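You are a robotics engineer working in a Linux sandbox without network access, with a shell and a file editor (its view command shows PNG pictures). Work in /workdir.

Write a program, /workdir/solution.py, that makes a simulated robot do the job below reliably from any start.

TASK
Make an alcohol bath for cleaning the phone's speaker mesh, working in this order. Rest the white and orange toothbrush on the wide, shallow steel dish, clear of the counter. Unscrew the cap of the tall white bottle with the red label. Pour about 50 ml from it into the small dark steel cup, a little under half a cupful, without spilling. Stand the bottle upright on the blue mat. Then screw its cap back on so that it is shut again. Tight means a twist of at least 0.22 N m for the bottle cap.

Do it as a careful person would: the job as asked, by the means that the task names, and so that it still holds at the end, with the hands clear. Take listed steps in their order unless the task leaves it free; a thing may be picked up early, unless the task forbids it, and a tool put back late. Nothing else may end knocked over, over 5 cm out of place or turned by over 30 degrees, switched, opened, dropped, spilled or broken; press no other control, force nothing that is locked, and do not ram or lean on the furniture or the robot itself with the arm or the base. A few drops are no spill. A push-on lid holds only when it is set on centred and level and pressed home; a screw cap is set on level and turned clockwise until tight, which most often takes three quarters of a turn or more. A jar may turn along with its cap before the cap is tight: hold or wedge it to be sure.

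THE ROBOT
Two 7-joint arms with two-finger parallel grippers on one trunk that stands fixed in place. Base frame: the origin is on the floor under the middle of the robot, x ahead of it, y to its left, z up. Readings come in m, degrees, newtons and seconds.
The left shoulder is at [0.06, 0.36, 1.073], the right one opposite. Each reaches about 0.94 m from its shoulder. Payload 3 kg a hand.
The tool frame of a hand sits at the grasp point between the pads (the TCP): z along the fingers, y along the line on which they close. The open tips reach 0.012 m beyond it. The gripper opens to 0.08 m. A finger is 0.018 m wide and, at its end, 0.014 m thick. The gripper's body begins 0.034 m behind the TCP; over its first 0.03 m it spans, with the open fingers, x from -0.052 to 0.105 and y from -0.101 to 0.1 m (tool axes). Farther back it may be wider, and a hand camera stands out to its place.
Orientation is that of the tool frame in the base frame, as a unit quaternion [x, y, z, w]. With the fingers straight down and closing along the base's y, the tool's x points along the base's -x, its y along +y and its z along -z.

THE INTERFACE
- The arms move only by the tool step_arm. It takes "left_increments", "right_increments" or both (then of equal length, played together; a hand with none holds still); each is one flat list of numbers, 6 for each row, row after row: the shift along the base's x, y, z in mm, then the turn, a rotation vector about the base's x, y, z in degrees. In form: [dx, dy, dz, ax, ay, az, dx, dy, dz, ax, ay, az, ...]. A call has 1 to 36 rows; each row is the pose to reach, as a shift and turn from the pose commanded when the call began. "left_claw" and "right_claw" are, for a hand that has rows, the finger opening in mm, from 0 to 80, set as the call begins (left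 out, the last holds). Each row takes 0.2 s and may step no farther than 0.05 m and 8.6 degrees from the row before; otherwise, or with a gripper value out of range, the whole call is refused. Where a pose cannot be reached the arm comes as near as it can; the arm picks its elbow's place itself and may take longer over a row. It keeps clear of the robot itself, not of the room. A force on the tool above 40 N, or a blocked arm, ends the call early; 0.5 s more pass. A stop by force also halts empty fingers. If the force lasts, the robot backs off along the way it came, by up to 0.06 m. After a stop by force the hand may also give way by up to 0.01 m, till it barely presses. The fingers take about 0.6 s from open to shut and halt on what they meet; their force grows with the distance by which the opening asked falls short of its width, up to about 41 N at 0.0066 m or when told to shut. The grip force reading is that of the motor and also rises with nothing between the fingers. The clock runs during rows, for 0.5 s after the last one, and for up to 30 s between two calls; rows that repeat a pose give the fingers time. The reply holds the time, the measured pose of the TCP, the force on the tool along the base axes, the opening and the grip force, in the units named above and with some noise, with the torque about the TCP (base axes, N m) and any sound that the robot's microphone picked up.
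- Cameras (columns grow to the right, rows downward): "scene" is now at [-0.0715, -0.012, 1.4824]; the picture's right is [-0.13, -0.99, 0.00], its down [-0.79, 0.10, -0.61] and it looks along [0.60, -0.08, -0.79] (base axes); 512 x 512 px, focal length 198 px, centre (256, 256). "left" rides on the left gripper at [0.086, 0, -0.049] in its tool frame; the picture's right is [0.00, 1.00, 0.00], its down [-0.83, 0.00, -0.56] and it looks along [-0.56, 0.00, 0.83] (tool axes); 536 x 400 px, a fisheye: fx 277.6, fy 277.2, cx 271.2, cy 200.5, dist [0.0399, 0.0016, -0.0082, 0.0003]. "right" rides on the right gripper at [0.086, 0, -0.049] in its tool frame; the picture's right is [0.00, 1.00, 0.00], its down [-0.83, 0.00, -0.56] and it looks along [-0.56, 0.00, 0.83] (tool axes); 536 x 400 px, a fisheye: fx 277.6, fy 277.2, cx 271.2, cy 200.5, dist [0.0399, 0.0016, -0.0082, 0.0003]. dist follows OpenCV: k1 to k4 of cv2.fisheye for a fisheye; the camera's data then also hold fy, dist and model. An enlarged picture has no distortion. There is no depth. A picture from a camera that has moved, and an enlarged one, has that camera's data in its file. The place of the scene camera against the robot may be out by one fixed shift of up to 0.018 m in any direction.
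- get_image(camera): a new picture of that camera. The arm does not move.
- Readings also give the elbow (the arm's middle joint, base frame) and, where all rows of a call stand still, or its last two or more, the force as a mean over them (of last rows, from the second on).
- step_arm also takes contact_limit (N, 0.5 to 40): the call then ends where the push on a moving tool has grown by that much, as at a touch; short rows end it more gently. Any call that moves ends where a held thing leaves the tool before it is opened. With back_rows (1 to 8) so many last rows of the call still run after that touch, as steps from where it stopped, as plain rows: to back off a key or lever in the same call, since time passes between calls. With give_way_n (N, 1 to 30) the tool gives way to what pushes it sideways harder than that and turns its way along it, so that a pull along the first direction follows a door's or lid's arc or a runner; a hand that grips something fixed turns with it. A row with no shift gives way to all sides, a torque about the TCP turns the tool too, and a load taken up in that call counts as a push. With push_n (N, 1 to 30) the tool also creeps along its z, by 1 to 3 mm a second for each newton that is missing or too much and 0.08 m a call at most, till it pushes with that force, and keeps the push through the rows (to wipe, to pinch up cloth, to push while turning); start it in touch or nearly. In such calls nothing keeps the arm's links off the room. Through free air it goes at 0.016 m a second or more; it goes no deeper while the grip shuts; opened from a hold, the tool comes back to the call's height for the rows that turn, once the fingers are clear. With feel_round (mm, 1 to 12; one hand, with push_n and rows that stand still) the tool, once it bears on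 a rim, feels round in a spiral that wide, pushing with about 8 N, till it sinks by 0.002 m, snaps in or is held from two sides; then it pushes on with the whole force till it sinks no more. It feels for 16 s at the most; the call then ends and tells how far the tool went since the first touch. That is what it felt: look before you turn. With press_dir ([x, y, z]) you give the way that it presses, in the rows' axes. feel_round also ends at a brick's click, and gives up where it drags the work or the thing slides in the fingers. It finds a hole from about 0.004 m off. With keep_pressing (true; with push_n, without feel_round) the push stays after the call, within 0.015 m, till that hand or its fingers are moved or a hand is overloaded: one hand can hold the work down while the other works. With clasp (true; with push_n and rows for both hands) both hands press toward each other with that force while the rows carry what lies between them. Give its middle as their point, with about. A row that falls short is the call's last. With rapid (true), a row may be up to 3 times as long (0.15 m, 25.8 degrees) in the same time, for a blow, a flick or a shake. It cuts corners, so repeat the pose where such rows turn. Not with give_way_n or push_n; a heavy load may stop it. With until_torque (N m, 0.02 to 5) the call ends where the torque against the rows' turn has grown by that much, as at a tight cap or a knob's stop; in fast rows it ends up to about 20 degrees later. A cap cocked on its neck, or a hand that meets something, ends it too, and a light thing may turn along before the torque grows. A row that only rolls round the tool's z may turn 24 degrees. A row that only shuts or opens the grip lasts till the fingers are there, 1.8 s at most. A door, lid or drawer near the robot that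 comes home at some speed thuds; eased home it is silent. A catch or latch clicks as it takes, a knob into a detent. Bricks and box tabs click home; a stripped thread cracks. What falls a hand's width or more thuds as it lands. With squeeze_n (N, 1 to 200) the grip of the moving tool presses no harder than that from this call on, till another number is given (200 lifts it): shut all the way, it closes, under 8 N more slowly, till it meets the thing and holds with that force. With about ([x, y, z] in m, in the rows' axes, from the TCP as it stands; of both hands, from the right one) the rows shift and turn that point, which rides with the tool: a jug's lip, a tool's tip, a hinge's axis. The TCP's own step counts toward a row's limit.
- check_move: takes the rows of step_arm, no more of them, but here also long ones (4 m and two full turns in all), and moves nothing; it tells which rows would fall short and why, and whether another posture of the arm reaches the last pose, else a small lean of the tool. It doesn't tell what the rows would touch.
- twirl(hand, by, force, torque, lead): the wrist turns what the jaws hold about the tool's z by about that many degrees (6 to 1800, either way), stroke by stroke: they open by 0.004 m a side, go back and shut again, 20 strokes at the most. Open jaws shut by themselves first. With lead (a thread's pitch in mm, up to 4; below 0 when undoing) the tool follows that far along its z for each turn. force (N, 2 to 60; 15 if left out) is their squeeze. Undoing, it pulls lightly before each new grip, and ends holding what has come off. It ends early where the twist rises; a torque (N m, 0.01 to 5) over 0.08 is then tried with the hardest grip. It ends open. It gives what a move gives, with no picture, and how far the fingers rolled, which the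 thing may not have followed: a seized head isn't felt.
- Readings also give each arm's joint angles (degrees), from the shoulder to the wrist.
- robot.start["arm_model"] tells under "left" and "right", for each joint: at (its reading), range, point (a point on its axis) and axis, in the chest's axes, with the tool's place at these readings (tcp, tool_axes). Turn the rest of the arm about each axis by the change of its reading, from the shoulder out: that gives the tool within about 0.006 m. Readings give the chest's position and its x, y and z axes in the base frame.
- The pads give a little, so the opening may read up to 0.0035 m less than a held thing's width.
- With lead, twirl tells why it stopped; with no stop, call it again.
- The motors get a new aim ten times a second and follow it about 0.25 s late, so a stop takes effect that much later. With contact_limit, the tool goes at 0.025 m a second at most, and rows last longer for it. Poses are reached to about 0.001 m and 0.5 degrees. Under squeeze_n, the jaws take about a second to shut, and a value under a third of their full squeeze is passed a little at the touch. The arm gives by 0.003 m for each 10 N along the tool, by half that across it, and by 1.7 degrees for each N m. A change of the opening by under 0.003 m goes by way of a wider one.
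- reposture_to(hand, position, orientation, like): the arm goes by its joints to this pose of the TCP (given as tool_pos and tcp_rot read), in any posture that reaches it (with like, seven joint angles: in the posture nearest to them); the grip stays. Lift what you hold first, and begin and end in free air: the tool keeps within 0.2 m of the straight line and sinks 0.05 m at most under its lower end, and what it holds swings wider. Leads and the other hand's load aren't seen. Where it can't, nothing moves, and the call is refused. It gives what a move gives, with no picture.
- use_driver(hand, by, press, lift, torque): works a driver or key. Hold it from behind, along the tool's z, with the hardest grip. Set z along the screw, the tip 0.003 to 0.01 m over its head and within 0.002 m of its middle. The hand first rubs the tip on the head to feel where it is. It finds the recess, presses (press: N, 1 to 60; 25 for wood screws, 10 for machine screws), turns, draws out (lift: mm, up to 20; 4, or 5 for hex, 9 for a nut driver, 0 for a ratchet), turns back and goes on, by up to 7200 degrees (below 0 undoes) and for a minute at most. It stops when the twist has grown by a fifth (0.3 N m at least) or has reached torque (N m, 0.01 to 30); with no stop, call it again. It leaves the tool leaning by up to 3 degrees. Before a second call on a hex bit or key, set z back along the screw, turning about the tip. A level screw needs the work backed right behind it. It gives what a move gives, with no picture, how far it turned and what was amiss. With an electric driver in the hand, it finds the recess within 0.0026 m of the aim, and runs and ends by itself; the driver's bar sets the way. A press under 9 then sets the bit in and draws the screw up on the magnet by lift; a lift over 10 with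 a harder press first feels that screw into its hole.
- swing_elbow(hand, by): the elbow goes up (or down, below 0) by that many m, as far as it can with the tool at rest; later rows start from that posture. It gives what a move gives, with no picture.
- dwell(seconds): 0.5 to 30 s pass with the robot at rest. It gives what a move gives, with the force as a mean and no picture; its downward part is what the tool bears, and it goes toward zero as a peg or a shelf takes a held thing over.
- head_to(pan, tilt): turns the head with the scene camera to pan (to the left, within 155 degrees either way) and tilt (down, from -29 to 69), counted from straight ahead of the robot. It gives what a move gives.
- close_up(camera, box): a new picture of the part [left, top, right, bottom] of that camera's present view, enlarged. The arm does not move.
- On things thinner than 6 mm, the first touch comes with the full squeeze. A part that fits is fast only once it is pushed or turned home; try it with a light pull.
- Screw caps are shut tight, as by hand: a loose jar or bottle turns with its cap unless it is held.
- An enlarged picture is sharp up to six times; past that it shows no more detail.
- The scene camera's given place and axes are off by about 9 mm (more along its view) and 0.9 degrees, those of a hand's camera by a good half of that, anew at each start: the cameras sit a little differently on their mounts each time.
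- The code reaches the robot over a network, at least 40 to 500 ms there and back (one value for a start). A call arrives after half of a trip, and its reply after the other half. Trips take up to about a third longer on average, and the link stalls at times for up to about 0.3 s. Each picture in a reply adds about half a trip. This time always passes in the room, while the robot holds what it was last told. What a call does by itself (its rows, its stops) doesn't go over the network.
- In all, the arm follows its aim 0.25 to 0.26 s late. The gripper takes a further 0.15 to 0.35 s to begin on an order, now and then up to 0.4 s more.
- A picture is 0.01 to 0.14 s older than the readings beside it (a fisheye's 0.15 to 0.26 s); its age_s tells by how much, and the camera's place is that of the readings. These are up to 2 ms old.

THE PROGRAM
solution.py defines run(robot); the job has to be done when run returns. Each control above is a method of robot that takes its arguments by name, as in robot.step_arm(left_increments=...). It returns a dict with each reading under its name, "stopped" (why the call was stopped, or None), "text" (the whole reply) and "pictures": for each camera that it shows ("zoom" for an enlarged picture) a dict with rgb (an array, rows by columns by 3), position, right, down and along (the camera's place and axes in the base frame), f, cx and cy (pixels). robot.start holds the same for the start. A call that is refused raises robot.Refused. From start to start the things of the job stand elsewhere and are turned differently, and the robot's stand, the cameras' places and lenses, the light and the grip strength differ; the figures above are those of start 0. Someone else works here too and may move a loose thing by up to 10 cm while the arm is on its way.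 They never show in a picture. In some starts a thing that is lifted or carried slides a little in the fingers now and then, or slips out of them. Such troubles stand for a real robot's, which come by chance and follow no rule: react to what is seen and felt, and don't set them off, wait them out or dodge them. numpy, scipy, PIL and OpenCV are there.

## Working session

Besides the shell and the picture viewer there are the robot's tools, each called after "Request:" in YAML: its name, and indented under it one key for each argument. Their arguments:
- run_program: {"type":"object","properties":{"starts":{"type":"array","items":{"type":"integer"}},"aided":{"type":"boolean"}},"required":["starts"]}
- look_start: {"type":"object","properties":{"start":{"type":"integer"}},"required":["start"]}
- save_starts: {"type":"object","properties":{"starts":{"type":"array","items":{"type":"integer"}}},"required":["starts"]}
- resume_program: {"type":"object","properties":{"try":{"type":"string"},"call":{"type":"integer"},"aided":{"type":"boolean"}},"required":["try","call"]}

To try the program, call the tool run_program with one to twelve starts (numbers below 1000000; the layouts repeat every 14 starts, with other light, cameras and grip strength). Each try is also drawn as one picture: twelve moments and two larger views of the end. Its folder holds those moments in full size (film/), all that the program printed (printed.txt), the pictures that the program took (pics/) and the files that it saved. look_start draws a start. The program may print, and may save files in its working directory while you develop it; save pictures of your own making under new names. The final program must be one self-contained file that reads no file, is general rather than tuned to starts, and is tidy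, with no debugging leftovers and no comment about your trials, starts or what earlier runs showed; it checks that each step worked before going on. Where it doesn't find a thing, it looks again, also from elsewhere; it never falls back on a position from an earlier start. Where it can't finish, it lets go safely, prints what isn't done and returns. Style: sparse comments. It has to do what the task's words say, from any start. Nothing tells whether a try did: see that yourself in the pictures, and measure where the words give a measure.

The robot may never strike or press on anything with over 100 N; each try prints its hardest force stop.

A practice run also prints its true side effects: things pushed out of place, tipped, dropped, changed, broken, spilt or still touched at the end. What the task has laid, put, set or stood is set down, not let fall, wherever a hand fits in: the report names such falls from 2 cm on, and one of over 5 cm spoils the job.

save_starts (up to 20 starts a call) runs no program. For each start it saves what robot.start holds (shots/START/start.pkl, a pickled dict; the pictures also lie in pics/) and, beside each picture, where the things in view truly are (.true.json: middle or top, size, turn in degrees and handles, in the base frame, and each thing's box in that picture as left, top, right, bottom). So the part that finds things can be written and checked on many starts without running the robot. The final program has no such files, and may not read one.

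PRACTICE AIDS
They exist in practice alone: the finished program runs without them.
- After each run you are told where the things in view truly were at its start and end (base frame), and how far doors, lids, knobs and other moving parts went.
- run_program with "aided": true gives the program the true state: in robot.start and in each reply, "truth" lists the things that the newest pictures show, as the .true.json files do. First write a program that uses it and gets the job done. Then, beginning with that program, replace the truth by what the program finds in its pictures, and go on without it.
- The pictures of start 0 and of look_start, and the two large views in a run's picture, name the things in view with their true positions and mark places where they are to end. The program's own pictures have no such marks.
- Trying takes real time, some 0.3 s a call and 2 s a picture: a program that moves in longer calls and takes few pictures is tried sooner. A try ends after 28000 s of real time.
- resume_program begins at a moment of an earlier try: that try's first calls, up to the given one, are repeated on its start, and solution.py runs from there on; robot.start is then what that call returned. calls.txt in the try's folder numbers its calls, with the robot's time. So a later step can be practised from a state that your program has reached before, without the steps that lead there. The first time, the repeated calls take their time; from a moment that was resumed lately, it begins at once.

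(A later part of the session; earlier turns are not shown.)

```bash
cd /workdir && sed -n 1,620p solution.py
```

```text
"""Alcohol bath: brush into the dish, bottle opened, 50 ml poured, bottle stood on the mat and shut.

The right hand holds the bottle from the side. The left hand moves the brush, works the cap
and watches the pour. All places come from the hand cameras, which are calibrated first.
"""
import cv2
import numpy as np
from scipy import ndimage
from scipy.optimize import least_squares
from scipy.spatial import ConvexHull
from scipy.spatial.transform import Rotation

UP = np.array([0.0, 0.0, 1.0])
CAMERA = np.array([0.086, 0.0, -0.049])     # hand camera in the tool frame
SIGHT = np.array([-0.56, 0.0, 0.83])

# Sizes of the things, in m.
BOTTLE_R, BOTTLE_H, MOUTH_R = 0.0362, 0.186, 0.01235
PROFILE = [0.135, 0.146, 0.152, 0.160, 0.168], [BOTTLE_R, 0.0338, 0.0303, 0.0243, 0.0136]   # height, radius
CAP_R, CAP_H, CAP_TOP = 0.0164, 0.019, 0.189
CUP_R, CUP_H = 0.0313, 0.052
CUP_FLOOR, CUP_FLOOR_R, CUP_TAPER = 0.002, 0.0269, 0.065
DISH_R, DISH_H = 0.074, 0.042
BRUSH_PATCH, MAT_H = 0.066, 0.004           # from the brush's waist to its orange tail


class Trouble(Exception):
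    """A step failed and could not be put right."""


class Slipped(Trouble):
    """The bottle has left the fingers or sits badly in them."""


def unit(v):
    return np.asarray(v, float) / np.linalg.norm(v, axis=-1, keepdims=True)


def turn(axis, degrees):
    return Rotation.from_rotvec(unit(axis) * np.radians(degrees)).as_matrix()


def rotvec(matrix):
    return Rotation.from_matrix(matrix).as_rotvec(degrees=True)


def heading(degrees):
    return np.array([np.cos(np.radians(degrees)), np.sin(np.radians(degrees)), 0.0])


def bearing(v):
    return float(np.degrees(np.arctan2(v[1], v[0])))


def at_height(p, z):
    return np.array([p[0], p[1], z], float)


def flat_distance(a, b):
    return float(np.hypot(a[0] - b[0], a[1] - b[1]))


def fingers_down(yaw, lean=0.0):
    """Camera on the side opposite to `yaw`; a positive lean lifts the camera."""
    return turn(UP, yaw) @ turn([0, 1, 0], lean) @ np.diag([-1.0, 1.0, -1.0])


def wrist_yaw(rotation):
    """The yaw of `fingers_down`, counted the way that the wrist has room to turn."""
    return (bearing(rotation[:, 1]) + 150) % 360 - 240


def fingers_level(yaw):
    """Fingers level toward `yaw`, camera on top."""
    return fingers_down(yaw + 180, 90)


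def viewpoint(target, rotation, distance):
    return np.asarray(target) - rotation @ (CAMERA + distance * SIGHT), rotation


class View:
    """A picture with its camera; `mount` is the camera's error (shift, rotation vector) in its own axes."""

    def __init__(self, picture, hand, mount):
        self.data, self.hand = picture, hand
        self.rgb = picture['rgb'].astype(np.float32)
        self.f = np.array([picture['f'], picture.get('fy', picture['f'])])
        self.centre = np.array([picture['cx'], picture['cy']]) - 0.5
        self.dist = picture['dist'] if picture.get('model') == 'fisheye' else None
        self.remount(mount)

    def remount(self, mount):
        u, _, vt = np.linalg.svd(np.column_stack([self.data[k] for k in ('right', 'down', 'along')]))
        self.eye = self.data['position'] + u @ vt @ mount[:3]
        self.axes = u @ vt @ Rotation.from_rotvec(mount[3:]).as_matrix()

    def _warp(self, t):
        k = self.dist
        return t * (1 + t**2 * (k[0] + t**2 * (k[1] + t**2 * (k[2] + t**2 * k[3]))))

    def project(self, points):
        c = (np.asarray(points, float) - self.eye) @ self.axes
        if self.dist is None:
            scale = 1 / np.maximum(c[..., 2], 1e-6)
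        else:
            r = np.hypot(c[..., 0], c[..., 1]) + 1e-12
            scale = self._warp(np.minimum(np.arctan2(r, c[..., 2]), 1.5)) / r
        return c[..., :2] * scale[..., None] * self.f + self.centre

    def rays(self, pixels):
        n = (np.asarray(pixels, float) - self.centre) / self.f
        if self.dist is not None:
            d = np.linalg.norm(n, axis=-1, keepdims=True) + 1e-12
            t = d
            for _ in range(6):
                t = t * d / self._warp(t)
            n = n * np.tan(t) / d
        return unit(np.concatenate([n, np.ones_like(n[..., :1])], -1)) @ self.axes.T

    def covers(self, pixels, fingers=True):
        """False outside the picture and where the hand's own fingers may be."""
        h, w = self.rgb.shape[:2]
        x, y = pixels[..., 0], pixels[..., 1]
        inside = (x > 1) & (x < w - 2) & (y > 1) & (y < h - 2)
        if self.dist is not None:
            inside &= (y < np.interp(abs(x - self.centre[0]), [45, 46, 75, 76], [385, 345, 345, 255])) | (not fingers)
            inside &= np.linalg.norm((pixels - self.centre) / self.f, axis=-1) < 1.03
        return inside

    def sample(self, pixels, image=None):
        image = self.rgb if image is None else image
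        p = np.clip(pixels, -10, 2000).astype(np.float32).reshape(-1, pixels.shape[-2], 2)
        out = cv2.remap(image, p[..., 0], p[..., 1], cv2.INTER_LINEAR, borderMode=cv2.BORDER_REPLICATE)
        return out.reshape(pixels.shape[:-1] + image.shape[2:])

    def plan(self, grid, z, fingers=True):
        """The picture laid flat on the level z, and where that is valid."""
        pixels = self.project(grid.points(z))
        return self.sample(pixels), self.covers(pixels, fingers)


class Grid:
    """A level raster: rows along x, columns along y."""

    def __init__(self, low, high, step):
        self.low, self.step = np.array(low[:2], float), step
        self.shape = tuple(np.ceil((np.array(high[:2]) - self.low) / step).astype(int))

    @classmethod
    def around(cls, point, reach, step):
        return cls(np.array(point[:2]) - reach, np.array(point[:2]) + reach, step)

    def place(self, cells, z):
        xy = self.low + np.asarray(cells, float) * self.step
        return np.concatenate([xy, np.full_like(xy[..., :1], z)], -1)

    def points(self, z):
        return self.place(np.moveaxis(np.indices(self.shape), 0, -1), z)

    def peaks(self, score, z, count, apart):
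        score, found = score.copy(), []
        for _ in range(count):
            cell = np.unravel_index(np.argmax(score), score.shape)
            found.append((self.place(cell, z), float(score[cell])))
            cv2.circle(score, (int(cell[1]), int(cell[0])), int(apart / self.step), -1e3, -1)
        return found


def blur(image, sigma):
    return cv2.GaussianBlur(image, (0, 0), sigma)


def texture(view, grid, z, sigma):
    image, valid = view.plan(grid, z)
    grey = np.sqrt(image.mean(2) + 4)
    return blur(grey, 0.8) - blur(grey, sigma), valid


def counter_level(views, middle):
    """The level at which the views agree best."""
    grid = Grid.around(middle, 0.25, 0.004)

    def agreement(z):
        maps = [texture(v, grid, z, 4) for v in views]
        maps = [np.clip(t, -1, 1) * valid for t, valid in maps]
        return sum((a * b).sum() for i, a in enumerate(maps) for b in maps[:i])
    return max(np.arange(0.70, 0.90, 0.008), key=agreement)


def calibrate(views, middle, level):
    """The camera's mount error and the counter's level, from patches seen in several views."""
    grid, half, search = Grid.around(middle, 0.33, 0.00125), 10, 14
    mount = np.zeros(6)
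    for _ in range(2):
        maps = [texture(v, grid, level, 5) for v in views]
        usable = [ndimage.minimum_filter(valid, 2 * half + 9, mode='constant') for _, valid in maps]
        mask = usable[0].astype(np.uint8)
        edge = half + search + 1
        mask[:edge], mask[-edge:], mask[:, :edge], mask[:, -edge:] = 0, 0, 0, 0
        corners = cv2.goodFeaturesToTrack(maps[0][0], 400, 0.004, 9, mask=mask, blockSize=9)
        tracks = []
        for c, r in corners.reshape(-1, 2).astype(int):
            patch = maps[0][0][r - half:r + half + 1, c - half:c + half + 1]
            track = np.full((len(views), 2), np.nan)
            track[0] = r, c
            for i in range(1, len(views)):
                window = maps[i][0][r - edge + 1:r + edge, c - edge + 1:c + edge]
                match = cv2.matchTemplate(window, patch, cv2.TM_CCOEFF_NORMED)
                a, b = np.unravel_index(np.argmax(match), match.shape)
                if usable[i][r, c] and match[a, b] > 0.8 and 0 < min(a, b) and max(a, b) < 2 * search:
                    track[i] = (r + a - search + crest(*match[a - 1:a + 2, b]),
                                c + b - search + crest(*match[a, b - 1:b + 2]))
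            if np.isfinite(track[:, 0]).sum() >= 3:
                tracks.append(track)
        if len(tracks) < 25:
            return None
        tracks = np.array(tracks)
        seen = np.isfinite(tracks[..., 0])
        cells = np.where(seen[..., None], tracks, tracks[:, :1])
        pixels = [v.project(grid.place(cells[:, i], level)) for i, v in enumerate(views)]

        def meet(m):
            for v in views:
                v.remount(m)
            rays = np.stack([v.rays(p) for v, p in zip(views, pixels)], 1)
            across = (np.eye(3) - rays[..., None] * rays[..., None, :]) * seen[..., None, None]
            eyes = np.array([v.eye for v in views])
            points = np.linalg.solve(across.sum(1), np.einsum('nvij,vj->ni', across, eyes)[..., None])[..., 0]
            return points, np.einsum('nvij,nvj->nvi', across, points[:, None] - eyes)

        def misses(m):
            return np.r_[meet(m)[1][seen].ravel() * 1000, m[:3] * 20, m[3:] * 10]
        mount = least_squares(misses, mount, loss='cauchy', f_scale=0.25, x_scale=0.005).x
        points, miss = meet(mount)
        good = np.linalg.norm(miss, axis=2).max(1) < 0.0009
        if good.sum() < max(20, 0.3 * len(good)):
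            return None
        level = float(np.percentile(points[good, 2], 20))
    return mount, level


def crest(a, b, c):
    """Offset of the top of the parabola through three neighbours."""
    return np.clip(0.5 * (a - c) / np.minimum(a - 2 * b + c, -1e-9), -1, 1)


def ring_map(view, grid, z, radius):
    """How well the edges on the level z follow a circle round each cell (0 to 1), and the share in view."""
    image, valid = view.plan(grid, z, fingers=False)
    grey = blur(np.log(image.mean(2) + 15), 0.8)
    gr, gc = np.gradient(grey)
    slope = (gr + 1j * gc) ** 2
    slope = slope / (abs(slope) + 0.015 ** 2) * valid
    n = int(radius / grid.step) + 5
    offset = np.add.outer(np.arange(-n, n + 1), 1j * np.arange(-n, n + 1))
    ring = np.exp(-0.5 * ((abs(offset) - radius / grid.step) / 1.2) ** 2)
    ring /= ring.sum()
    wave = ring * np.exp(2j * np.angle(offset))

    def sweep(a, kernel):
        return cv2.filter2D(a.astype(np.float32), -1, kernel.astype(np.float32), borderType=cv2.BORDER_CONSTANT)
    return sweep(slope.real, wave.real) + sweep(slope.imag, wave.imag), sweep(valid, ring)


def find_rings(views, grid, z, radius, count=3):
    maps = [ring_map(v, grid, z, radius) for v in views]
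    score = sum(m for m, _ in maps) / np.maximum(sum(s for _, s in maps), 0.5 * len(views) + 0.3)
    return grid.peaks(score, z, count, radius)


def whiteness(view):
    return np.log(blur(0.6 * view.rgb.min(2) + 0.4 * view.rgb.max(2), 0.7) + 15)


def find_bottle(views, grid, level):
    """The foot whose two flanks best part something white from something darker, and how well (0 to 1)."""
    feet, total, count = grid.points(level), 0, 0
    for view in views:
        white = whiteness(view)
        lit = np.median(white) + 0.35
        away = (feet - view.eye) * [1, 1, 0]
        far = np.maximum(np.linalg.norm(away, axis=-1, keepdims=True), 1e-6)
        sine = np.minimum(BOTTLE_R / far, 1)
        for side in (-1, 1):
            out = (side * np.sqrt(1 - sine**2) * np.cross(away, UP) - sine * away) / far
            for h in np.arange(0.015, 0.14, 0.02):
                inner, outer = (view.project(feet + h * UP + r * out) for r in (BOTTLE_R - 0.007, BOTTLE_R + 0.007))
                seen = view.covers(inner) & view.covers(outer) & (sine[..., 0] < 0.7)
                a, b = view.sample(inner, white), view.sample(outer, white)
                total = total + seen * np.clip(np.minimum(a - b, 2 * (a - lit)) / 0.5, -0.5, 1)
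                count = count + seen
    return grid.peaks(total / np.maximum(count, 7 * len(views) + 4), level, 1, BOTTLE_R)[0]


def colours(image):
    """Soft masks of the mat's blue, the brush's orange, and white."""
    r, g, b = np.moveaxis(image + 8, -1, 0)
    top, low = image.max(-1) + 8, image.min(-1) + 8
    blue = (np.minimum(g, b) > 1.45 * r) & (g > 0.6 * b) & (b > 0.75 * g) & (g > 60)
    hue = (g - b) / np.maximum(r - b, 1)
    orange = np.clip((r / b - 1.3) / 0.5, 0, 1) * (hue > 0.24) * (hue < 0.62) * (r > 80)
    white = np.clip((low / top - 0.6) / 0.15, 0, 1) * np.clip((low - 75) / 40, 0, 1)
    return blue, orange.astype(np.float32), white.astype(np.float32)


def mean_plan(views, grid, z, feature):
    plans = [v.plan(grid, z) for v in views]
    return sum(feature(image) * valid for image, valid in plans) / np.maximum(sum(valid for _, valid in plans), 1)


def find_brush(views, grid, level):
    """The brush's middle, the way to its tail and the match (0 to 1), from its orange tail and white neck."""
    z = level + 0.011
    orange = mean_plan(views, grid, z, lambda image: colours(image)[1]).astype(np.float32)
    white = mean_plan(views, grid, z, lambda image: colours(image)[2]).astype(np.float32)
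    body = np.minimum(orange + white, 1)
    n = int(0.1 / grid.step)
    offset = np.moveaxis(np.indices((2 * n + 1, 2 * n + 1)) - n, 0, -1) * grid.step

    def match(angle):
        along, across = offset @ heading(angle)[:2], abs(offset @ heading(angle + 90)[:2])

        def mean(image, start, end, inner, outer):
            kernel = ((along > start) & (along < end) & (across >= inner) & (across < outer)).astype(np.float32)
            return cv2.filter2D(image, -1, kernel / kernel.sum(), borderType=cv2.BORDER_CONSTANT)
        line = mean(body, -0.085, 0.09, 0, 0.005) - mean(body, -0.085, 0.09, 0.011, 0.018)
        tail = mean(orange, 0.04, 0.085, 0, 0.005) - mean(orange, -0.085, -0.04, 0, 0.005)
        neck = np.minimum(mean(white, -0.07, -0.04, 0, 0.005), mean(white, 0.01, 0.035, 0, 0.005))
        return grid.peaks(np.minimum(line * 0.7 + tail * 0.3, 3 * np.minimum(tail, neck)), z, 1, 0.01)[0] + (angle,)
    middle, score, angle = max((match(a) for a in range(0, 360, 6)), key=lambda m: m[1])

    offset = (grid.points(z) - middle)[..., :2]
    along, across = offset @ heading(angle)[:2], offset @ heading(angle + 90)[:2]
    near = (abs(along) < 0.085) & (abs(across) < 0.012) & (body > 0.4)
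    patch = orange * (along > 0.028) * (along < 0.11) * (abs(across) < 0.012)
    if near.sum() < 30 or patch.sum() < 10:
        return middle, heading(angle), 0.0
    axis = np.linalg.svd(offset[near] - offset[near].mean(0), full_matrices=False)[2][0]
    axis *= np.sign(axis @ heading(angle)[:2])
    waist = np.tensordot(patch, offset) @ axis / patch.sum() - BRUSH_PATCH
    beside = offset[near & (abs(offset @ axis - waist) < 0.02)]
    if len(beside) == 0:
        return middle, heading(angle), 0.0
    centre = beside.mean(0) + axis * (waist - beside.mean(0) @ axis)
    return middle + np.r_[centre, 0], np.r_[axis, 0], score


def orange_in_dish(views, dish):
    """The area and the height of the orange on which the views agree within the dish's rim."""
    grid = Grid.around(dish, DISH_R, 0.0015)
    inside = np.linalg.norm(grid.points(dish[2]) - dish, axis=-1) < DISH_R - 0.005

    def area(height):
        masks = [colours(v.plan(grid, dish[2] + height)[0])[1] for v in views]
        return float((np.min(masks, 0) * inside).sum()) * grid.step**2
    return max((area(height), height) for height in np.arange(0.005, 0.1, 0.005))


def find_mat(views, grid, level):
    """The mat's outline, and for each cell how far it lies inside bare blue."""
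    blue = mean_plan(views, grid, level + MAT_H, lambda image: colours(image)[0]) > 0.5
    labels, count = ndimage.label(ndimage.binary_closing(blue, iterations=1))
    if count == 0:
        return None
    mat = labels == 1 + np.argmax(np.bincount(labels.ravel())[1:])
    if mat.sum() * grid.step**2 < 0.02:
        return None
    outline = cv2.convexHull(np.argwhere(mat).astype(np.int32))[:, 0]
    return grid.place(outline, level), ndimage.distance_transform_edt(mat) * grid.step


def clutter_map(views, grid, level):
    """The share of things other than bare counter under a bottle that stands on each cell."""
    plans = [v.plan(grid, level) for v in views]
    stack = np.array([np.where(valid[..., None], np.log(blur(image, 1) + 10), np.nan) for image, valid in plans])
    seen = np.isfinite(stack[..., 0]).any(0)
    bare = np.nanmedian(stack, axis=(1, 2), keepdims=True)
    change = np.nan_to_num(stack - bare, nan=9)
    shade = change.mean(-1)
    tint = np.linalg.norm(change - shade[..., None], axis=-1)
    odd = (np.maximum(abs(shade - 0.1) / 0.45, tint / 0.13).min(0) > 1) | ~seen
    n = int((BOTTLE_R + 0.012) / grid.step)
    disc = cv2.getStructuringElement(cv2.MORPH_ELLIPSE, (2 * n + 1, 2 * n + 1)).astype(np.float32)
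    return cv2.filter2D(odd.astype(np.float32), -1, disc / disc.sum())


def depth_in(points, corners):
    """How far each point lies inside the corners' convex hull; below zero outside."""
    faces = ConvexHull(corners[:, :2]).equations
    return -(points[..., :2] @ faces[:, :2].T + faces[:, 2]).max(-1)


WALL_HEIGHTS = np.arange(0.034, 0.001, -0.00025)
GLOW = 0.0004       # a white thing looks wider by this much a side
MENISCUS = 0.0008   # the liquid's edge stands this much over its level


def trace(view, image, points, outward, reach, feature):
    """Rays to the feature that lies within `reach` of each point, along `outward`, and its strength.

    The feature is 'fall' (darker outward), 'rise' or 'line' (thin and bright).
    """
    offsets = np.linspace(-reach, reach, 41)
    pixels = view.project(points[:, None] + offsets[:, None] * outward[:, None])
    step = np.linalg.norm(pixels[:, -1] - pixels[:, 0], axis=1, keepdims=True) / 40 + 1e-6
    along = unit(pixels[:, -1] - pixels[:, 0] + 1e-9)[:, None]
    if feature == 'line':
        response = view.sample(pixels, image) - np.maximum(*(view.sample(pixels + k * along, image) for k in (-4, 4)))
    else:
        response = view.sample(pixels - 1.2 * along, image) - view.sample(pixels + 1.2 * along, image)
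        response = response if feature == 'fall' else -response
    response = response * (1 - 0.5 * (offsets / reach) ** 2)
    best = np.clip(np.argmax(response, 1), 1, 39)
    rows = np.arange(len(points))
    shift = crest(*(response[rows, best + k] for k in (-1, 0, 1)))
    found = pixels[rows, best] + along[:, 0] * step * shift[:, None]
    h, w = image.shape
    inside = (found > 3).all(1) & (found < [w - 4, h - 4]).all(1)
    return view.rays(found), response[rows, best] * inside


def spokes(axis, count):
    u = unit(np.cross(axis, [1, 0, 0] if abs(axis[0]) < 0.8 else [0, 1, 0]))
    angles = np.linspace(0, 2 * np.pi, count, endpoint=False)[:, None]
    return np.cos(angles) * u + np.sin(angles) * np.cross(axis, u)


def fit_ring(view, centre, radius, feature, reach, axis, moves):
    """The centre of a ring, free to shift along `moves`, and the share of the ring that was seen."""
    out, centre, share = spokes(axis, 120), np.array(centre, float), 0.0
    image = np.log(blur(view.rgb.mean(2), 1.0) + 15)
    for span in (reach, reach / 2, 0.0008, 0.0006):
        rays, strength = trace(view, image, centre + radius * out, out, span, feature)
        rays = rays[strength > 0.03]
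        if len(rays) < 30:
            return centre, 0.0

        def misses(shift):
            c = centre + shift @ moves - view.eye
            return (np.linalg.norm(rays * (c @ axis) / (rays @ axis)[:, None] - c, axis=1) - radius) * 1000
        shift = least_squares(lambda x: np.r_[misses(x), 200 * x], np.zeros(len(moves)),
                              loss='soft_l1', f_scale=0.1, x_scale=0.001).x
        share = float(np.sum(abs(misses(shift)) < 0.2 + 10 * radius)) / len(out)
        centre = centre + shift @ moves
    return centre, share


def find_ring(view, centre, radius, feature, reach, axis=UP, moves=np.eye(3)):
    """Like `fit_ring`, for a ring that may lie up to `reach` away along the first two moves."""
    steps = np.arange(-reach, reach + 1e-6, 0.0005)
    centres = centre + np.stack(np.meshgrid(steps, steps), -1).reshape(-1, 2) @ moves[:2]
    out, image = spokes(axis, 32), np.log(blur(view.rgb.mean(2), 1.5) + 15)
    inner, on, outer = (view.sample(view.project(centres[:, None] + (radius + d) * out), image)
                        for d in (-0.0008, 0, 0.0008))
    response = {'fall': inner - outer, 'rise': outer - inner, 'line': on - np.maximum(inner, outer)}[feature]
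    best = centres[np.argmax(np.clip(response, -0.15, 0.15).sum(1))]
    return fit_ring(view, best, radius, feature, 0.0015, axis, moves)


def flanks(eye, foot, axis, heights):
    """Points on both outlines of the bottle, as seen from `eye`, and the way out at each."""
    radii = np.interp(heights, *PROFILE)
    slopes = np.gradient(radii, heights)
    rise = (eye - foot) @ axis
    toward = eye - foot - rise * axis
    far = np.linalg.norm(toward)
    cosine = np.clip((radii - slopes * (heights - rise)) / far, -1, 1)[:, None]
    out = np.vstack([(cosine * toward + side * np.sqrt(1 - cosine**2) * np.cross(axis, toward)) / far
                     for side in (-1, 1)])
    heights, radii, slopes = (np.tile(x, 2)[:, None] for x in (heights, radii, slopes))
    return foot + heights * axis + radii * out, unit(out - slopes * axis)


def fit_bottle(views, foot):
    """The foot of the standing bottle from its flanks, and the share of the worse flank that was seen."""
    images = [whiteness(v) for v in views]
    foot, share = np.array(foot, float), 0.0
    for span in (0.009, 0.004, 0.002):
        gaps, normals = [], []
        for view, image in zip(views, images):
            points, out = flanks(view.eye, foot, UP, np.linspace(0.012, 0.152, 48))
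            rays, strength = trace(view, image, points, out, span, 'fall')
            sight = points - view.eye
            gap = np.sum((rays * np.linalg.norm(sight, axis=1, keepdims=True) - sight) * out, 1) - GLOW
            gaps.append(np.where((strength > 0.06) & (abs(np.sum(unit(sight) * out, 1)) < 0.01), gap, np.nan))
            normals.append(out[:, :2])
        gaps, normals = np.array(gaps), np.array(normals)
        seen = np.isfinite(gaps)
        if seen.sum() < 16:
            return foot, 0.0
        shift = least_squares(lambda x: np.r_[(gaps - normals @ x)[seen] * 1000, 30 * x], np.zeros(2),
                              loss='cauchy', f_scale=0.5, x_scale=0.001).x
        foot[:2] += shift
        share = float((abs(gaps - normals @ shift) < 0.001).reshape(len(views), 2, -1).mean((0, 2)).min())
    return foot, share


def far_wall(view, rim):
    """The cup's far inner wall, unrolled; rows are WALL_HEIGHTS."""
    around = np.array([heading(bearing(rim - view.eye) + a) for a in np.arange(-32, 33)])
    h = WALL_HEIGHTS[:, None, None]
    points = rim + (h - CUP_H) * UP + (CUP_FLOOR_R + CUP_TAPER * (h - CUP_FLOOR)) * around
    return np.log(view.sample(view.project(points)) + 10)


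def cup_volume(empty, wall):
    """Millilitres under the highest line at which the wall differs from the empty cup's."""
    change = np.median(wall - empty, axis=1)
    upper = ndimage.uniform_filter1d(change, 4, axis=0, origin=1)
    edge = np.linalg.norm(upper[5:] - upper[:-5], axis=1)
    rows = np.flatnonzero(edge > 0.05)
    if len(rows) == 0:
        return 0.0
    depth = max(WALL_HEIGHTS[rows[0] + np.argmax(edge[rows[0]:rows[0] + 6]) + 1] - CUP_FLOOR - MENISCUS, 0)
    return float(np.pi * (CUP_FLOOR_R + CUP_TAPER * depth / 2) ** 2 * depth * 1e6)


def fit_grip(view, p, r):
    """The held bottle's foot in the tool frame, from the outline of its shoulder, and the match (0 to 1)."""
    image = np.log(blur(view.rgb, 1.5) + 15)
    white = np.percentile(image.max(-1), 90)

    def match(hold):
        points, out = flanks(view.eye, p + r @ hold, r[:, 0], np.linspace(0.112, 0.182, 36))
        pixels = view.project(points + np.array([-0.003, -0.001, 0.001])[:, None, None] * out)
        seen = view.covers(pixels[2], fingers=False)
        deep, inner, outer = view.sample(pixels, image)
        edge = np.linalg.norm(inner - outer, axis=-1) - 2 * np.linalg.norm(inner - deep, axis=-1)
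        bright = np.clip((inner.max(-1) - white + 0.65) / 0.3, 0, 1)
        return float(np.sum(np.clip(edge / 0.3, -0.5, bright) * seen) / max(seen.sum(), 30))
    hold = max(np.mgrid[-155:-65:2, -2:3, -2:20:2].reshape(3, -1).T / 1000, key=match)
    hold = max(hold + np.mgrid[-4:5:2, -2:3, -4:5:2].reshape(3, -1).T / 2000, key=match)
    return hold * [1, 0, 1], match(hold)


class Rig:
    """Moves and pictures, with the latest readings at hand."""

    def __init__(self, robot):
        self.robot, self.state = robot, robot.start
        self.mount = {'left': np.zeros(6), 'right': np.zeros(6)}
        self.lens = {hand: (robot.start['pictures'][hand], self.pose(hand)) for hand in self.mount}

    def call(self, name, **arguments):
        reply = getattr(self.robot, name)(**arguments)
        if 'left_tool_pos' in reply:
            self.state = reply
        return reply

    def pose(self, hand):
        return np.array(self.state[hand + '_tool_pos']), Rotation.from_quat(self.state[hand + '_tcp_rot']).as_matrix()

    def width(self, hand):
        return self.state[hand + '_gripper_width']

    def wait(self, seconds):
        """Rests, and gives the weight that the right hand bore meanwhile."""
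        return -self.call('dwell', seconds=seconds)['right_mean force'][2]

    def rows(self, hand, poses):
        p, r = self.pose(hand)
        return [round(float(x), 3) for q, s in poses for x in (*(q - p) * 1000, *rotvec(s @ r.T))]

    def course(self, hand, way, step, spin, count=None):
        """Poses through the waypoints that set off and arrive gently; None keeps a place or a rotation."""
        poses = [self.pose(hand)]
        for p, r in way:
            p0, r0 = poses[-1]
            p, r = p0 if p is None else np.array(p, float), r0 if r is None else r
            sweep = wrist_yaw(r) - wrist_yaw(r0)
            if hand == 'left' and abs(sweep) > 150:
                poses.append(((p0 + p) / 2, turn(UP, sweep / 2) @ r0))
            poses.append((p, r))
        turns = [rotvec(b[1] @ a[1].T) for a, b in zip(poses, poses[1:])]
        lengths = [max(np.linalg.norm(b[0] - a[0]) / step, np.linalg.norm(t) / spin, 1e-6)
                   for a, b, t in zip(poses, poses[1:], turns)]
        marks = np.r_[0, np.cumsum(lengths)]
        count = count or int(np.ceil(marks[-1] + min(marks[-1], 2)))
        pace = np.minimum(np.minimum(np.arange(count), np.arange(count)[::-1]) + 1, 3)
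        course = []
        for s in np.cumsum(pace) / pace.sum() * marks[-1]:
            i = min(np.searchsorted(marks, s), len(lengths)) - 1
            part = (s - marks[i]) / lengths[i]
            course.append((poses[i][0] + part * (poses[i + 1][0] - poses[i][0]),
                           Rotation.from_rotvec(turns[i] * part, degrees=True).as_matrix() @ poses[i][1]))
        return course

    def follow(self, hand, way, step=0.04, spin=7.5, claw=None, **options):
        """Goes through the waypoints; gives the reason if it was stopped on the way."""
        course = self.course(hand, way, step, spin)
        if claw is not None:
            options[hand + '_claw'] = claw
        while course:
            start = self.pose(hand)[1]
            wide = [i for i, (_, r) in enumerate(course) if np.linalg.norm(rotvec(r @ start.T)) > 160]
            count = min([34] + wide)
            part, course = course[:count], course[count:]
            reply = self.call('step_arm', **{hand + '_increments': self.rows(hand, part + part[-1:] * 2)}, **options)
            if reply['stopped']:
                return reply['stopped']
            miss, skew = self.error(hand, *part[-1])
            if miss > 0.012 or skew > 4:
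                return f'fell short by {miss * 1000:.0f} mm and {skew:.0f} degrees'
        return None

    def error(self, hand, p, r):
        now = self.pose(hand)
        return np.linalg.norm(now[0] - p), np.linalg.norm(rotvec(now[1] @ r.T))

    def go(self, hand, *way, **options):
        stopped = self.follow(hand, way, **options)
        if stopped:
            raise Trouble(f'the {hand} arm did not arrive ({stopped})')

    def go_both(self, left, right):
        goals = {'left': left, 'right': right}
        count = max(len(self.course(hand, [goal], 0.04, 7.5)) for hand, goal in goals.items())
        courses = {hand: self.course(hand, [goal], 0.04, 7.5, min(count, 33)) for hand, goal in goals.items()}
        self.call('step_arm', **{hand + '_increments': self.rows(hand, c + c[-1:] * 3) for hand, c in courses.items()})
```

```bash
cd /workdir && sed -n 620,1000p solution.py
```

```text
        self.call('step_arm', **{hand + '_increments': self.rows(hand, c + c[-1:] * 3) for hand, c in courses.items()})

    def trim(self, hand, p, r):
        """Takes out what a move left over."""
        for _ in range(3):
            miss, skew = self.error(hand, p, r)
            if miss < 0.0006 and skew < 0.4:
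                return
            self.go(hand, (p, r))

    def repose(self, hand, p, r, like):
        reply = self.call('reposture_to', hand=hand, position=[float(x) for x in p],
                          orientation=Rotation.from_matrix(r).as_quat().tolist(), like=like)
        if reply['stopped']:
            raise Trouble(f'the {hand} arm could not change its posture ({reply["stopped"]})')

    def grip(self, hand, opening):
        self.call('step_arm', **{hand + '_increments': [0] * 18, hand + '_claw': opening})
        return self.width(hand)

    def still(self, hand, name, **arguments):
        """A picture taken with the hand at rest."""
        before = self.camera(hand).data
        for _ in range(4):
            picture = self.call(name, camera=hand, **arguments)['pictures']['zoom' if arguments else hand]
            if np.linalg.norm(picture['position'] - before['position']) < 0.0012:
                break
            before = picture
            self.wait(1)
        return picture

    def look(self, hand):
        return View(self.still(hand, 'get_image'), hand, self.mount[hand])

    def camera(self, hand):
        """The hand's camera where it is now, with its first picture in place of a new one."""
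        (picture, (p0, r0)), (p, r) = self.lens[hand], self.pose(hand)
        moved = {k: r @ r0.T @ picture[k] for k in ('right', 'down', 'along')}
        moved['position'] = p + r @ r0.T @ (picture['position'] - p0)
        return View({**picture, **moved}, hand, self.mount[hand])

    def zoom(self, hand, point, size):
        """A close-up, about `size` m wide, round the point."""
        camera = self.camera(hand)
        height, width = camera.rgb.shape[:2]
        half = min(max(size / 2 * camera.f[0] / np.linalg.norm(point - camera.eye), 22), height / 2 - 1)
        x, y = np.clip(camera.project(point), half, [width - half, height - half])
        box = [int(x - half), int(y - half), int(x + half), int(y + half)]
        return View(self.still(hand, 'close_up', box=box), hand, self.mount[hand])


SHOULDERS = {'left': np.array([0.06, 0.36, 1.073]), 'right': np.array([0.06, -0.36, 1.073])}
AREAS = {'left': np.array([0.64, 0.12, 0.8]), 'right': np.array([0.60, -0.33, 0.8])}
BENCH = np.array([0.3, -0.75]), np.array([1.05, 0.45])
SURVEY = [(0.05, -0.03, -45, 8, 0.40), (0, 0.04, 0, -5, 0.48), (0.04, 0.04, 55, 8, 0.40),
          (-0.06, -0.02, 15, 30, 0.36), (0, 0, 0, 20, 0.43)]        # shift, yaw, lean, distance
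SIDE_POSTURE = [-25, 20, 10, 140, 100, 80, 15]
LOW_HOLD, HIGH_HOLD = np.array([[-0.075, 0, 0.004], [-0.115, 0, 0.004]])    # the bottle's foot in the tool frame
CAP_REACH, CAP_GRIP, PITCH = 0.73, 0.004, 3
POUR_YAW, POUR_DIP, POUR_HEIGHT, OVER_CUP = 40, 30, 0.0855, 0.062
LIP_PAST = 0.002                                                    # beyond the cup's middle
DOSE, ML_WEIGHT = 50, 0.0077                                        # ml, and N for each
BRUSH_LEAN, MAT_YAW = 15, 75


def tilt_step(volume):
    """The degrees by which to tip the bottle further when the cup holds this much."""
    return float(np.clip((DOSE - volume) / 25, 0.4, 0.9))


class Bench(Rig):
    """Finds the things and keeps their last known places."""

    def __init__(self, robot):
        super().__init__(robot)
        self.level, self.place, self.tail = 0.8, {}, None
        self.views, self.outline, self.blue = [], None, None

    def survey(self):
        views = {hand: [self.camera(hand)] for hand in AREAS}
        levels = {}
        for shift in (0, -0.06, 0.06):
            for dx, dy, yaw, lean, distance in SURVEY:
                self.go_both(*(viewpoint(area + [dx, dy + shift, 0], fingers_down(yaw, lean), distance)
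                               for area in AREAS.values()))
                for hand in AREAS:
                    views[hand].insert(0, self.look(hand))
            for hand, area in AREAS.items():
                result = calibrate(views[hand], area, counter_level(views[hand], area))
                if result:
                    self.mount[hand], levels[hand] = result
            if len(levels) == 2 and abs(levels['left'] - levels['right']) < 0.004:
                break
        else:
            raise Trouble('the cameras could not be calibrated')
        self.level = (levels['left'] + levels['right']) / 2
        self.views = views['left'] + views['right']
        for name in ('mat', 'brush', 'dish', 'bottle', 'cup'):
            self.spot(name, self.views, *BENCH)

    def spot(self, name, views, low, high):
        """Notes the thing's place if the views show it within these bounds."""
        found = getattr(self, 'spot_' + name)(views, low, high)
        if found is not None:
            self.place[name] = at_height(found, self.level)
        return found is not None

    def spot_mat(self, views, low, high):
        grid = Grid(low, high, 0.003)
        found = find_mat(views, grid, self.level)
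        if found is None:
            return None
        self.outline, self.blue = found[0], (grid, found[1])
        return (self.outline.min(0) + self.outline.max(0)) / 2

    def spot_brush(self, views, low, high):
        middle, tail, score = find_brush(views, Grid(low - 0.08, high + 0.08, 0.0025), self.level)
        if score < 0.5:
            return None
        self.tail = tail
        return middle

    def spot_dish(self, views, low, high):
        centre, score = find_rings(views, Grid(low - 0.06, high + 0.06, 0.002), self.level + DISH_H, DISH_R)[0]
        return centre if score > 0.3 else None

    def spot_bottle(self, views, low, high):
        if 'bottle' in self.place:
            foot, share = fit_bottle(views, self.place['bottle'])
            if share > 0.33 and flat_distance(foot, self.place['bottle']) < 0.012:
                return foot
        foot, score = find_bottle(views, Grid(low, high, 0.005), self.level)
        if score < 0.4:
            return None
        foot, share = fit_bottle(views, foot)
        return foot if share > 0.3 else None

    def spot_cup(self, views, low, high):
        for centre, score in find_rings(views, Grid(low - 0.03, high + 0.03, 0.0015), self.level + CUP_H, CUP_R, 4):
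            rim = self.fit_rim(views[-1].hand, centre)[0] if score > 0.35 else None
            if rim is not None:
                return rim
        return None

    def fit_rim(self, hand, rim):
        """The middle of the cup's bright rim, if a close-up shows it about here, and that close-up."""
        view = self.zoom(hand, rim + 0.028 * UP, 0.15)
        rim, share = find_ring(view, rim, CUP_R, 'line', 0.009, moves=np.eye(3)[:2])
        return rim if share > 0.5 else None, view

    def glance(self, hand, name):
        """Looks for the thing round its last place without moving."""
        near, reach = self.place[name][:2], 0.28 if name == 'mat' else 0.14
        return self.spot(name, [self.look(hand)], near - reach, near + reach)

    def seek(self, hand, name):
        """Looks for the thing from several sides above its last place, then over the whole bench."""
        spots = [self.place[name]] if name in self.place else []
        spots += [AREAS[hand] + [0, dy, 0] for dy in (0, -0.15, 0.15)]
        self.go(hand, (at_height(self.pose(hand)[0], max(self.pose(hand)[0][2], self.level + 0.27)), None))
        for target in spots:
            views = []
            for side in (0, 40, -40):
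                yaw = bearing(target - SHOULDERS[hand]) + side
                self.follow(hand, [viewpoint(target, fingers_down(yaw, 8), 0.41)])
                views.append(self.look(hand))
                if len(views) > 1 and self.spot(name, views, target[:2] - 0.22, target[:2] + 0.22):
                    return
        raise Trouble(f'the {name} was not found')

    def refind(self, hand, name):
        if name not in self.place or not self.glance(hand, name):
            self.seek(hand, name)


class Job(Bench):
    def __init__(self, robot):
        super().__init__(robot)
        self.yaw, self.hold = None, None
        self.stand, self.sound_grip = None, False       # yaw and hold at which the bottle last stood
        self.tilt, self.raised, self.full, self.poured = 0, 0, None, 0

    def park(self):
        p = self.pose('left')[0]
        self.go('left', (at_height(p, max(p[2], self.level + 0.28)), None),
                viewpoint(AREAS['left'] + [-0.04, 0.04, 0], fingers_down(-50, 12), 0.42))

    # The brush

    def lay_brush(self):
        for _ in range(5):
            for name in ('dish', 'brush'):
                if name not in self.place:
                    self.seek('left', name)
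            if self.pick_brush():
                self.put_brush()
                if self.brush_on_dish():
                    return self.park()
            self.grip('left', 36)
            self.seek('left', 'brush')
        raise Trouble('the toothbrush would not stay on the dish')

    def brush_grip(self, rise):
        yaw = bearing(self.tail)
        yaw = yaw - 180 if 40 < yaw < 160 else yaw
        return self.place['brush'] + (0.0175 + rise) * UP, fingers_down(yaw, BRUSH_LEAN)

    def pick_brush(self):
        for _ in range(4):
            for rise in (0.12, 0.05):
                before = self.place['brush']
                self.go('left', self.brush_grip(rise), claw=36)
                if not self.glance('left', 'brush'):
                    return False
                if flat_distance(before, self.place['brush']) > 0.015:
                    break
            else:
                self.go('left', self.brush_grip(0.015), step=0.02)
                self.follow('left', [self.brush_grip(-0.007)], step=0.0015, contact_limit=3)
                self.go('left', (self.pose('left')[0] + 0.002 * UP, None))
                return 0.003 < self.grip('left', 0) < 0.024
        return False

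    def dish_grip(self, rise, slope):
        """One end of the brush on the dish's floor, the other over its far rim."""
        outward = bearing(self.place['dish'] - SHOULDERS['left'])
        point = self.place['dish'] + 0.032 * heading(outward) + (0.019 + 0.09 * np.sin(np.radians(slope)) + rise) * UP
        return point, fingers_down(outward + 180, BRUSH_LEAN + slope)

    def put_brush(self):
        self.follow('left', [(self.pose('left')[0] + 0.03 * UP, None)], step=0.01)
        for _ in range(4):
            before = self.place['dish']
            slope = 17 if flat_distance(before, SHOULDERS['left']) < 0.86 else 27
            p, r = self.dish_grip(0.04, slope)
            here = self.pose('left')[0]
            stopped = self.follow('left', [(at_height(0.8 * here + 0.2 * p, p[2]), None), (p, r)], step=0.025, spin=6)
            if self.width('left') < 0.003:
                return
            if stopped:
                raise Trouble(f'the toothbrush could not be brought to the dish ({stopped})')
            self.refind('left', 'dish')
            if flat_distance(before, self.place['dish']) < 0.012:
                break
        else:
            raise Trouble('the dish did not stay in one place')
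        self.follow('left', [self.dish_grip(0.02, slope)], step=0.01)
        self.follow('left', [self.dish_grip(-0.006, slope)], step=0.0015, contact_limit=2.5)
        self.grip('left', 36)
        self.go('left', (self.pose('left')[0] + 0.03 * UP, None), step=0.01)

    def brush_on_dish(self):
        views, dish = [], self.place['dish']
        self.go('left', (at_height(self.pose('left')[0], self.level + 0.13), None))
        for side in (-0.05, 0.05):
            outward = bearing(dish - SHOULDERS['left'])
            p, r = viewpoint(dish, fingers_down(outward + 180, 48), 0.25)
            self.follow('left', [(p + side * r[:, 1], r)])
            views.append(self.look('left'))
        self.spot('dish', views, dish[:2] - 0.14, dish[:2] + 0.14)
        area, height = orange_in_dish(views, self.place['dish'])
        return area > 0.00006 and height < 0.058

    # The bottle

    def side_grip(self, foot, back=0.0):
        r = fingers_level(self.yaw)
        return foot - r @ (self.hold + [0, 0, back]), r

    def cup_in_way(self, foot, yaw):
        offset = self.place['cup'] - foot
        return offset @ heading(yaw) < 0.04 and abs(offset @ heading(yaw + 90)) < 0.15

    def easy_yaw(self, foot):
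        """A way for the fingers that leaves the right wrist neither too near the shoulder nor too far."""
        return next((yaw for yaw in range(45, 90, 5)
                     if flat_distance(foot - 0.33 * heading(yaw), SHOULDERS['right']) > 0.27), 90)

    def take_bottle(self):
        self.refind('right', 'cup')
        self.refind('right', 'bottle')
        for _ in range(6):
            foot = self.place['bottle']
            self.yaw = self.easy_yaw(foot)
            self.hold = HIGH_HOLD if self.cup_in_way(foot, self.yaw) else LOW_HOLD
            above = at_height(self.side_grip(foot, 0.12)[0], self.level + 0.27)
            self.repose('right', above, fingers_down(self.yaw + 180, 70), SIDE_POSTURE)
            for back in (0.12, 0.065, 0):
                if not self.glance('right', 'bottle'):
                    self.back_out(0)
                    self.seek('right', 'bottle')
                    break
                if flat_distance(foot, self.place['bottle']) > 0.015:
                    self.back_out(0)
                    break
                goal = self.side_grip(self.place['bottle'], back)
                if back:
                    self.go('right', goal, step=0.025, claw=80)
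                else:
                    self.go('right', self.side_grip(self.place['bottle'], 0.055), step=0.01)
                    self.follow('right', [goal], step=0.006, contact_limit=3)
            else:
                if self.close_on_bottle():
                    return
                self.back_out(0.07)
        raise Trouble('the bottle could not be gripped')

    def close_on_bottle(self):
        self.grip('right', 0)
        self.stand, self.sound_grip = (self.yaw, self.hold), True
        return self.holds_bottle()

    def holds_bottle(self):
        return 0.066 < self.width('right') < 0.076

    def back_out(self, distance):
        self.grip('right', 80)
        p, r = self.pose('right')
        p = p - distance * r[:, 2]
        self.go('right', (p, r), (at_height(p, self.level + 0.27), r), step=0.025)

    def held_foot(self):
        p, r = self.pose('right')
        return p + r @ self.hold

    def work_spot(self):
        """A bare place on the counter where the left hand reaches the cap and the right one fits low."""
        grid = Grid(*BENCH, 0.005)
        points = grid.points(self.level)
        rims = [self.place[name] + radius * spokes(UP, 12)
                for name, radius in (('bottle', BOTTLE_R + 0.006), ('cup', CUP_R), ('dish', DISH_R))]
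        cost = 4 * clutter_map(self.views, grid, self.level) + np.linalg.norm(points - self.place['bottle'], axis=-1)
        cost += 50 * np.maximum(BOTTLE_R - depth_in(points, np.vstack([self.outline] + rims)), 0)
        cost += 50 * np.maximum(BOTTLE_R + 0.008 + depth_in(points, self.outline), 0)
        cost += 20 * np.maximum(np.linalg.norm((points - SHOULDERS['left'])[..., :2], axis=-1) - CAP_REACH, 0)
        for spot, _ in grid.peaks(-cost, self.level, 40, 0.008):
            for yaw in range(50, 20, -5):
                if not self.cup_in_way(spot, yaw) and flat_distance(spot, self.place['cup']) > 0.1:
                    return spot, yaw
        raise Trouble('there is no free place to open the bottle')

    def check_bottle(self):
        """Notes where the bottle sits in the fingers."""
        if not self.holds_bottle():
            raise Slipped('the bottle slipped out of the fingers')
        hold, score = fit_grip(self.look('right'), *self.pose('right'))
        if score > 0.38:
            self.hold = hold
        if self.sound_grip and (-self.hold[0] > min(0.045 - self.stand[1][0], 0.135) or self.hold[2] > 0.0105):
            self.sound_grip = False
            raise Slipped('the bottle kept sliding in the fingers')

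    def handle(self, step):
        """Does a step with the bottle, and begins it again with a new grip after a slip."""
        for attempt in range(6):
            try:
                if attempt and self.holds_bottle():
                    self.put_back()
                elif attempt:
                    self.place['bottle'] = at_height(self.held_foot(), self.level)
                    self.park()
                    self.back_out(0.07)
                    self.take_bottle()
                return step()
            except Slipped as slip:
                last = slip
        raise last

    def lift(self, height):
        self.go('right', self.side_grip(at_height(self.held_foot(), self.level + height)), step=0.008)
        self.check_bottle()

    def carry(self, foot, yaw):
        """Moves the upright bottle in stages, and lifts it by as much as it slides."""
        self.yaw, bumps = yaw, 0
        for _ in range(12):
            start, hold = self.held_foot(), self.hold
            part = min(0.2 / max(flat_distance(start, foot), 1e-6), 1)
            stage = at_height(start + part * (foot - start), max(foot[2], start[2] + part * (foot[2] - start[2])))
            way = [self.side_grip(stage)]
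            if stage[2] > start[2] + 0.005:
```

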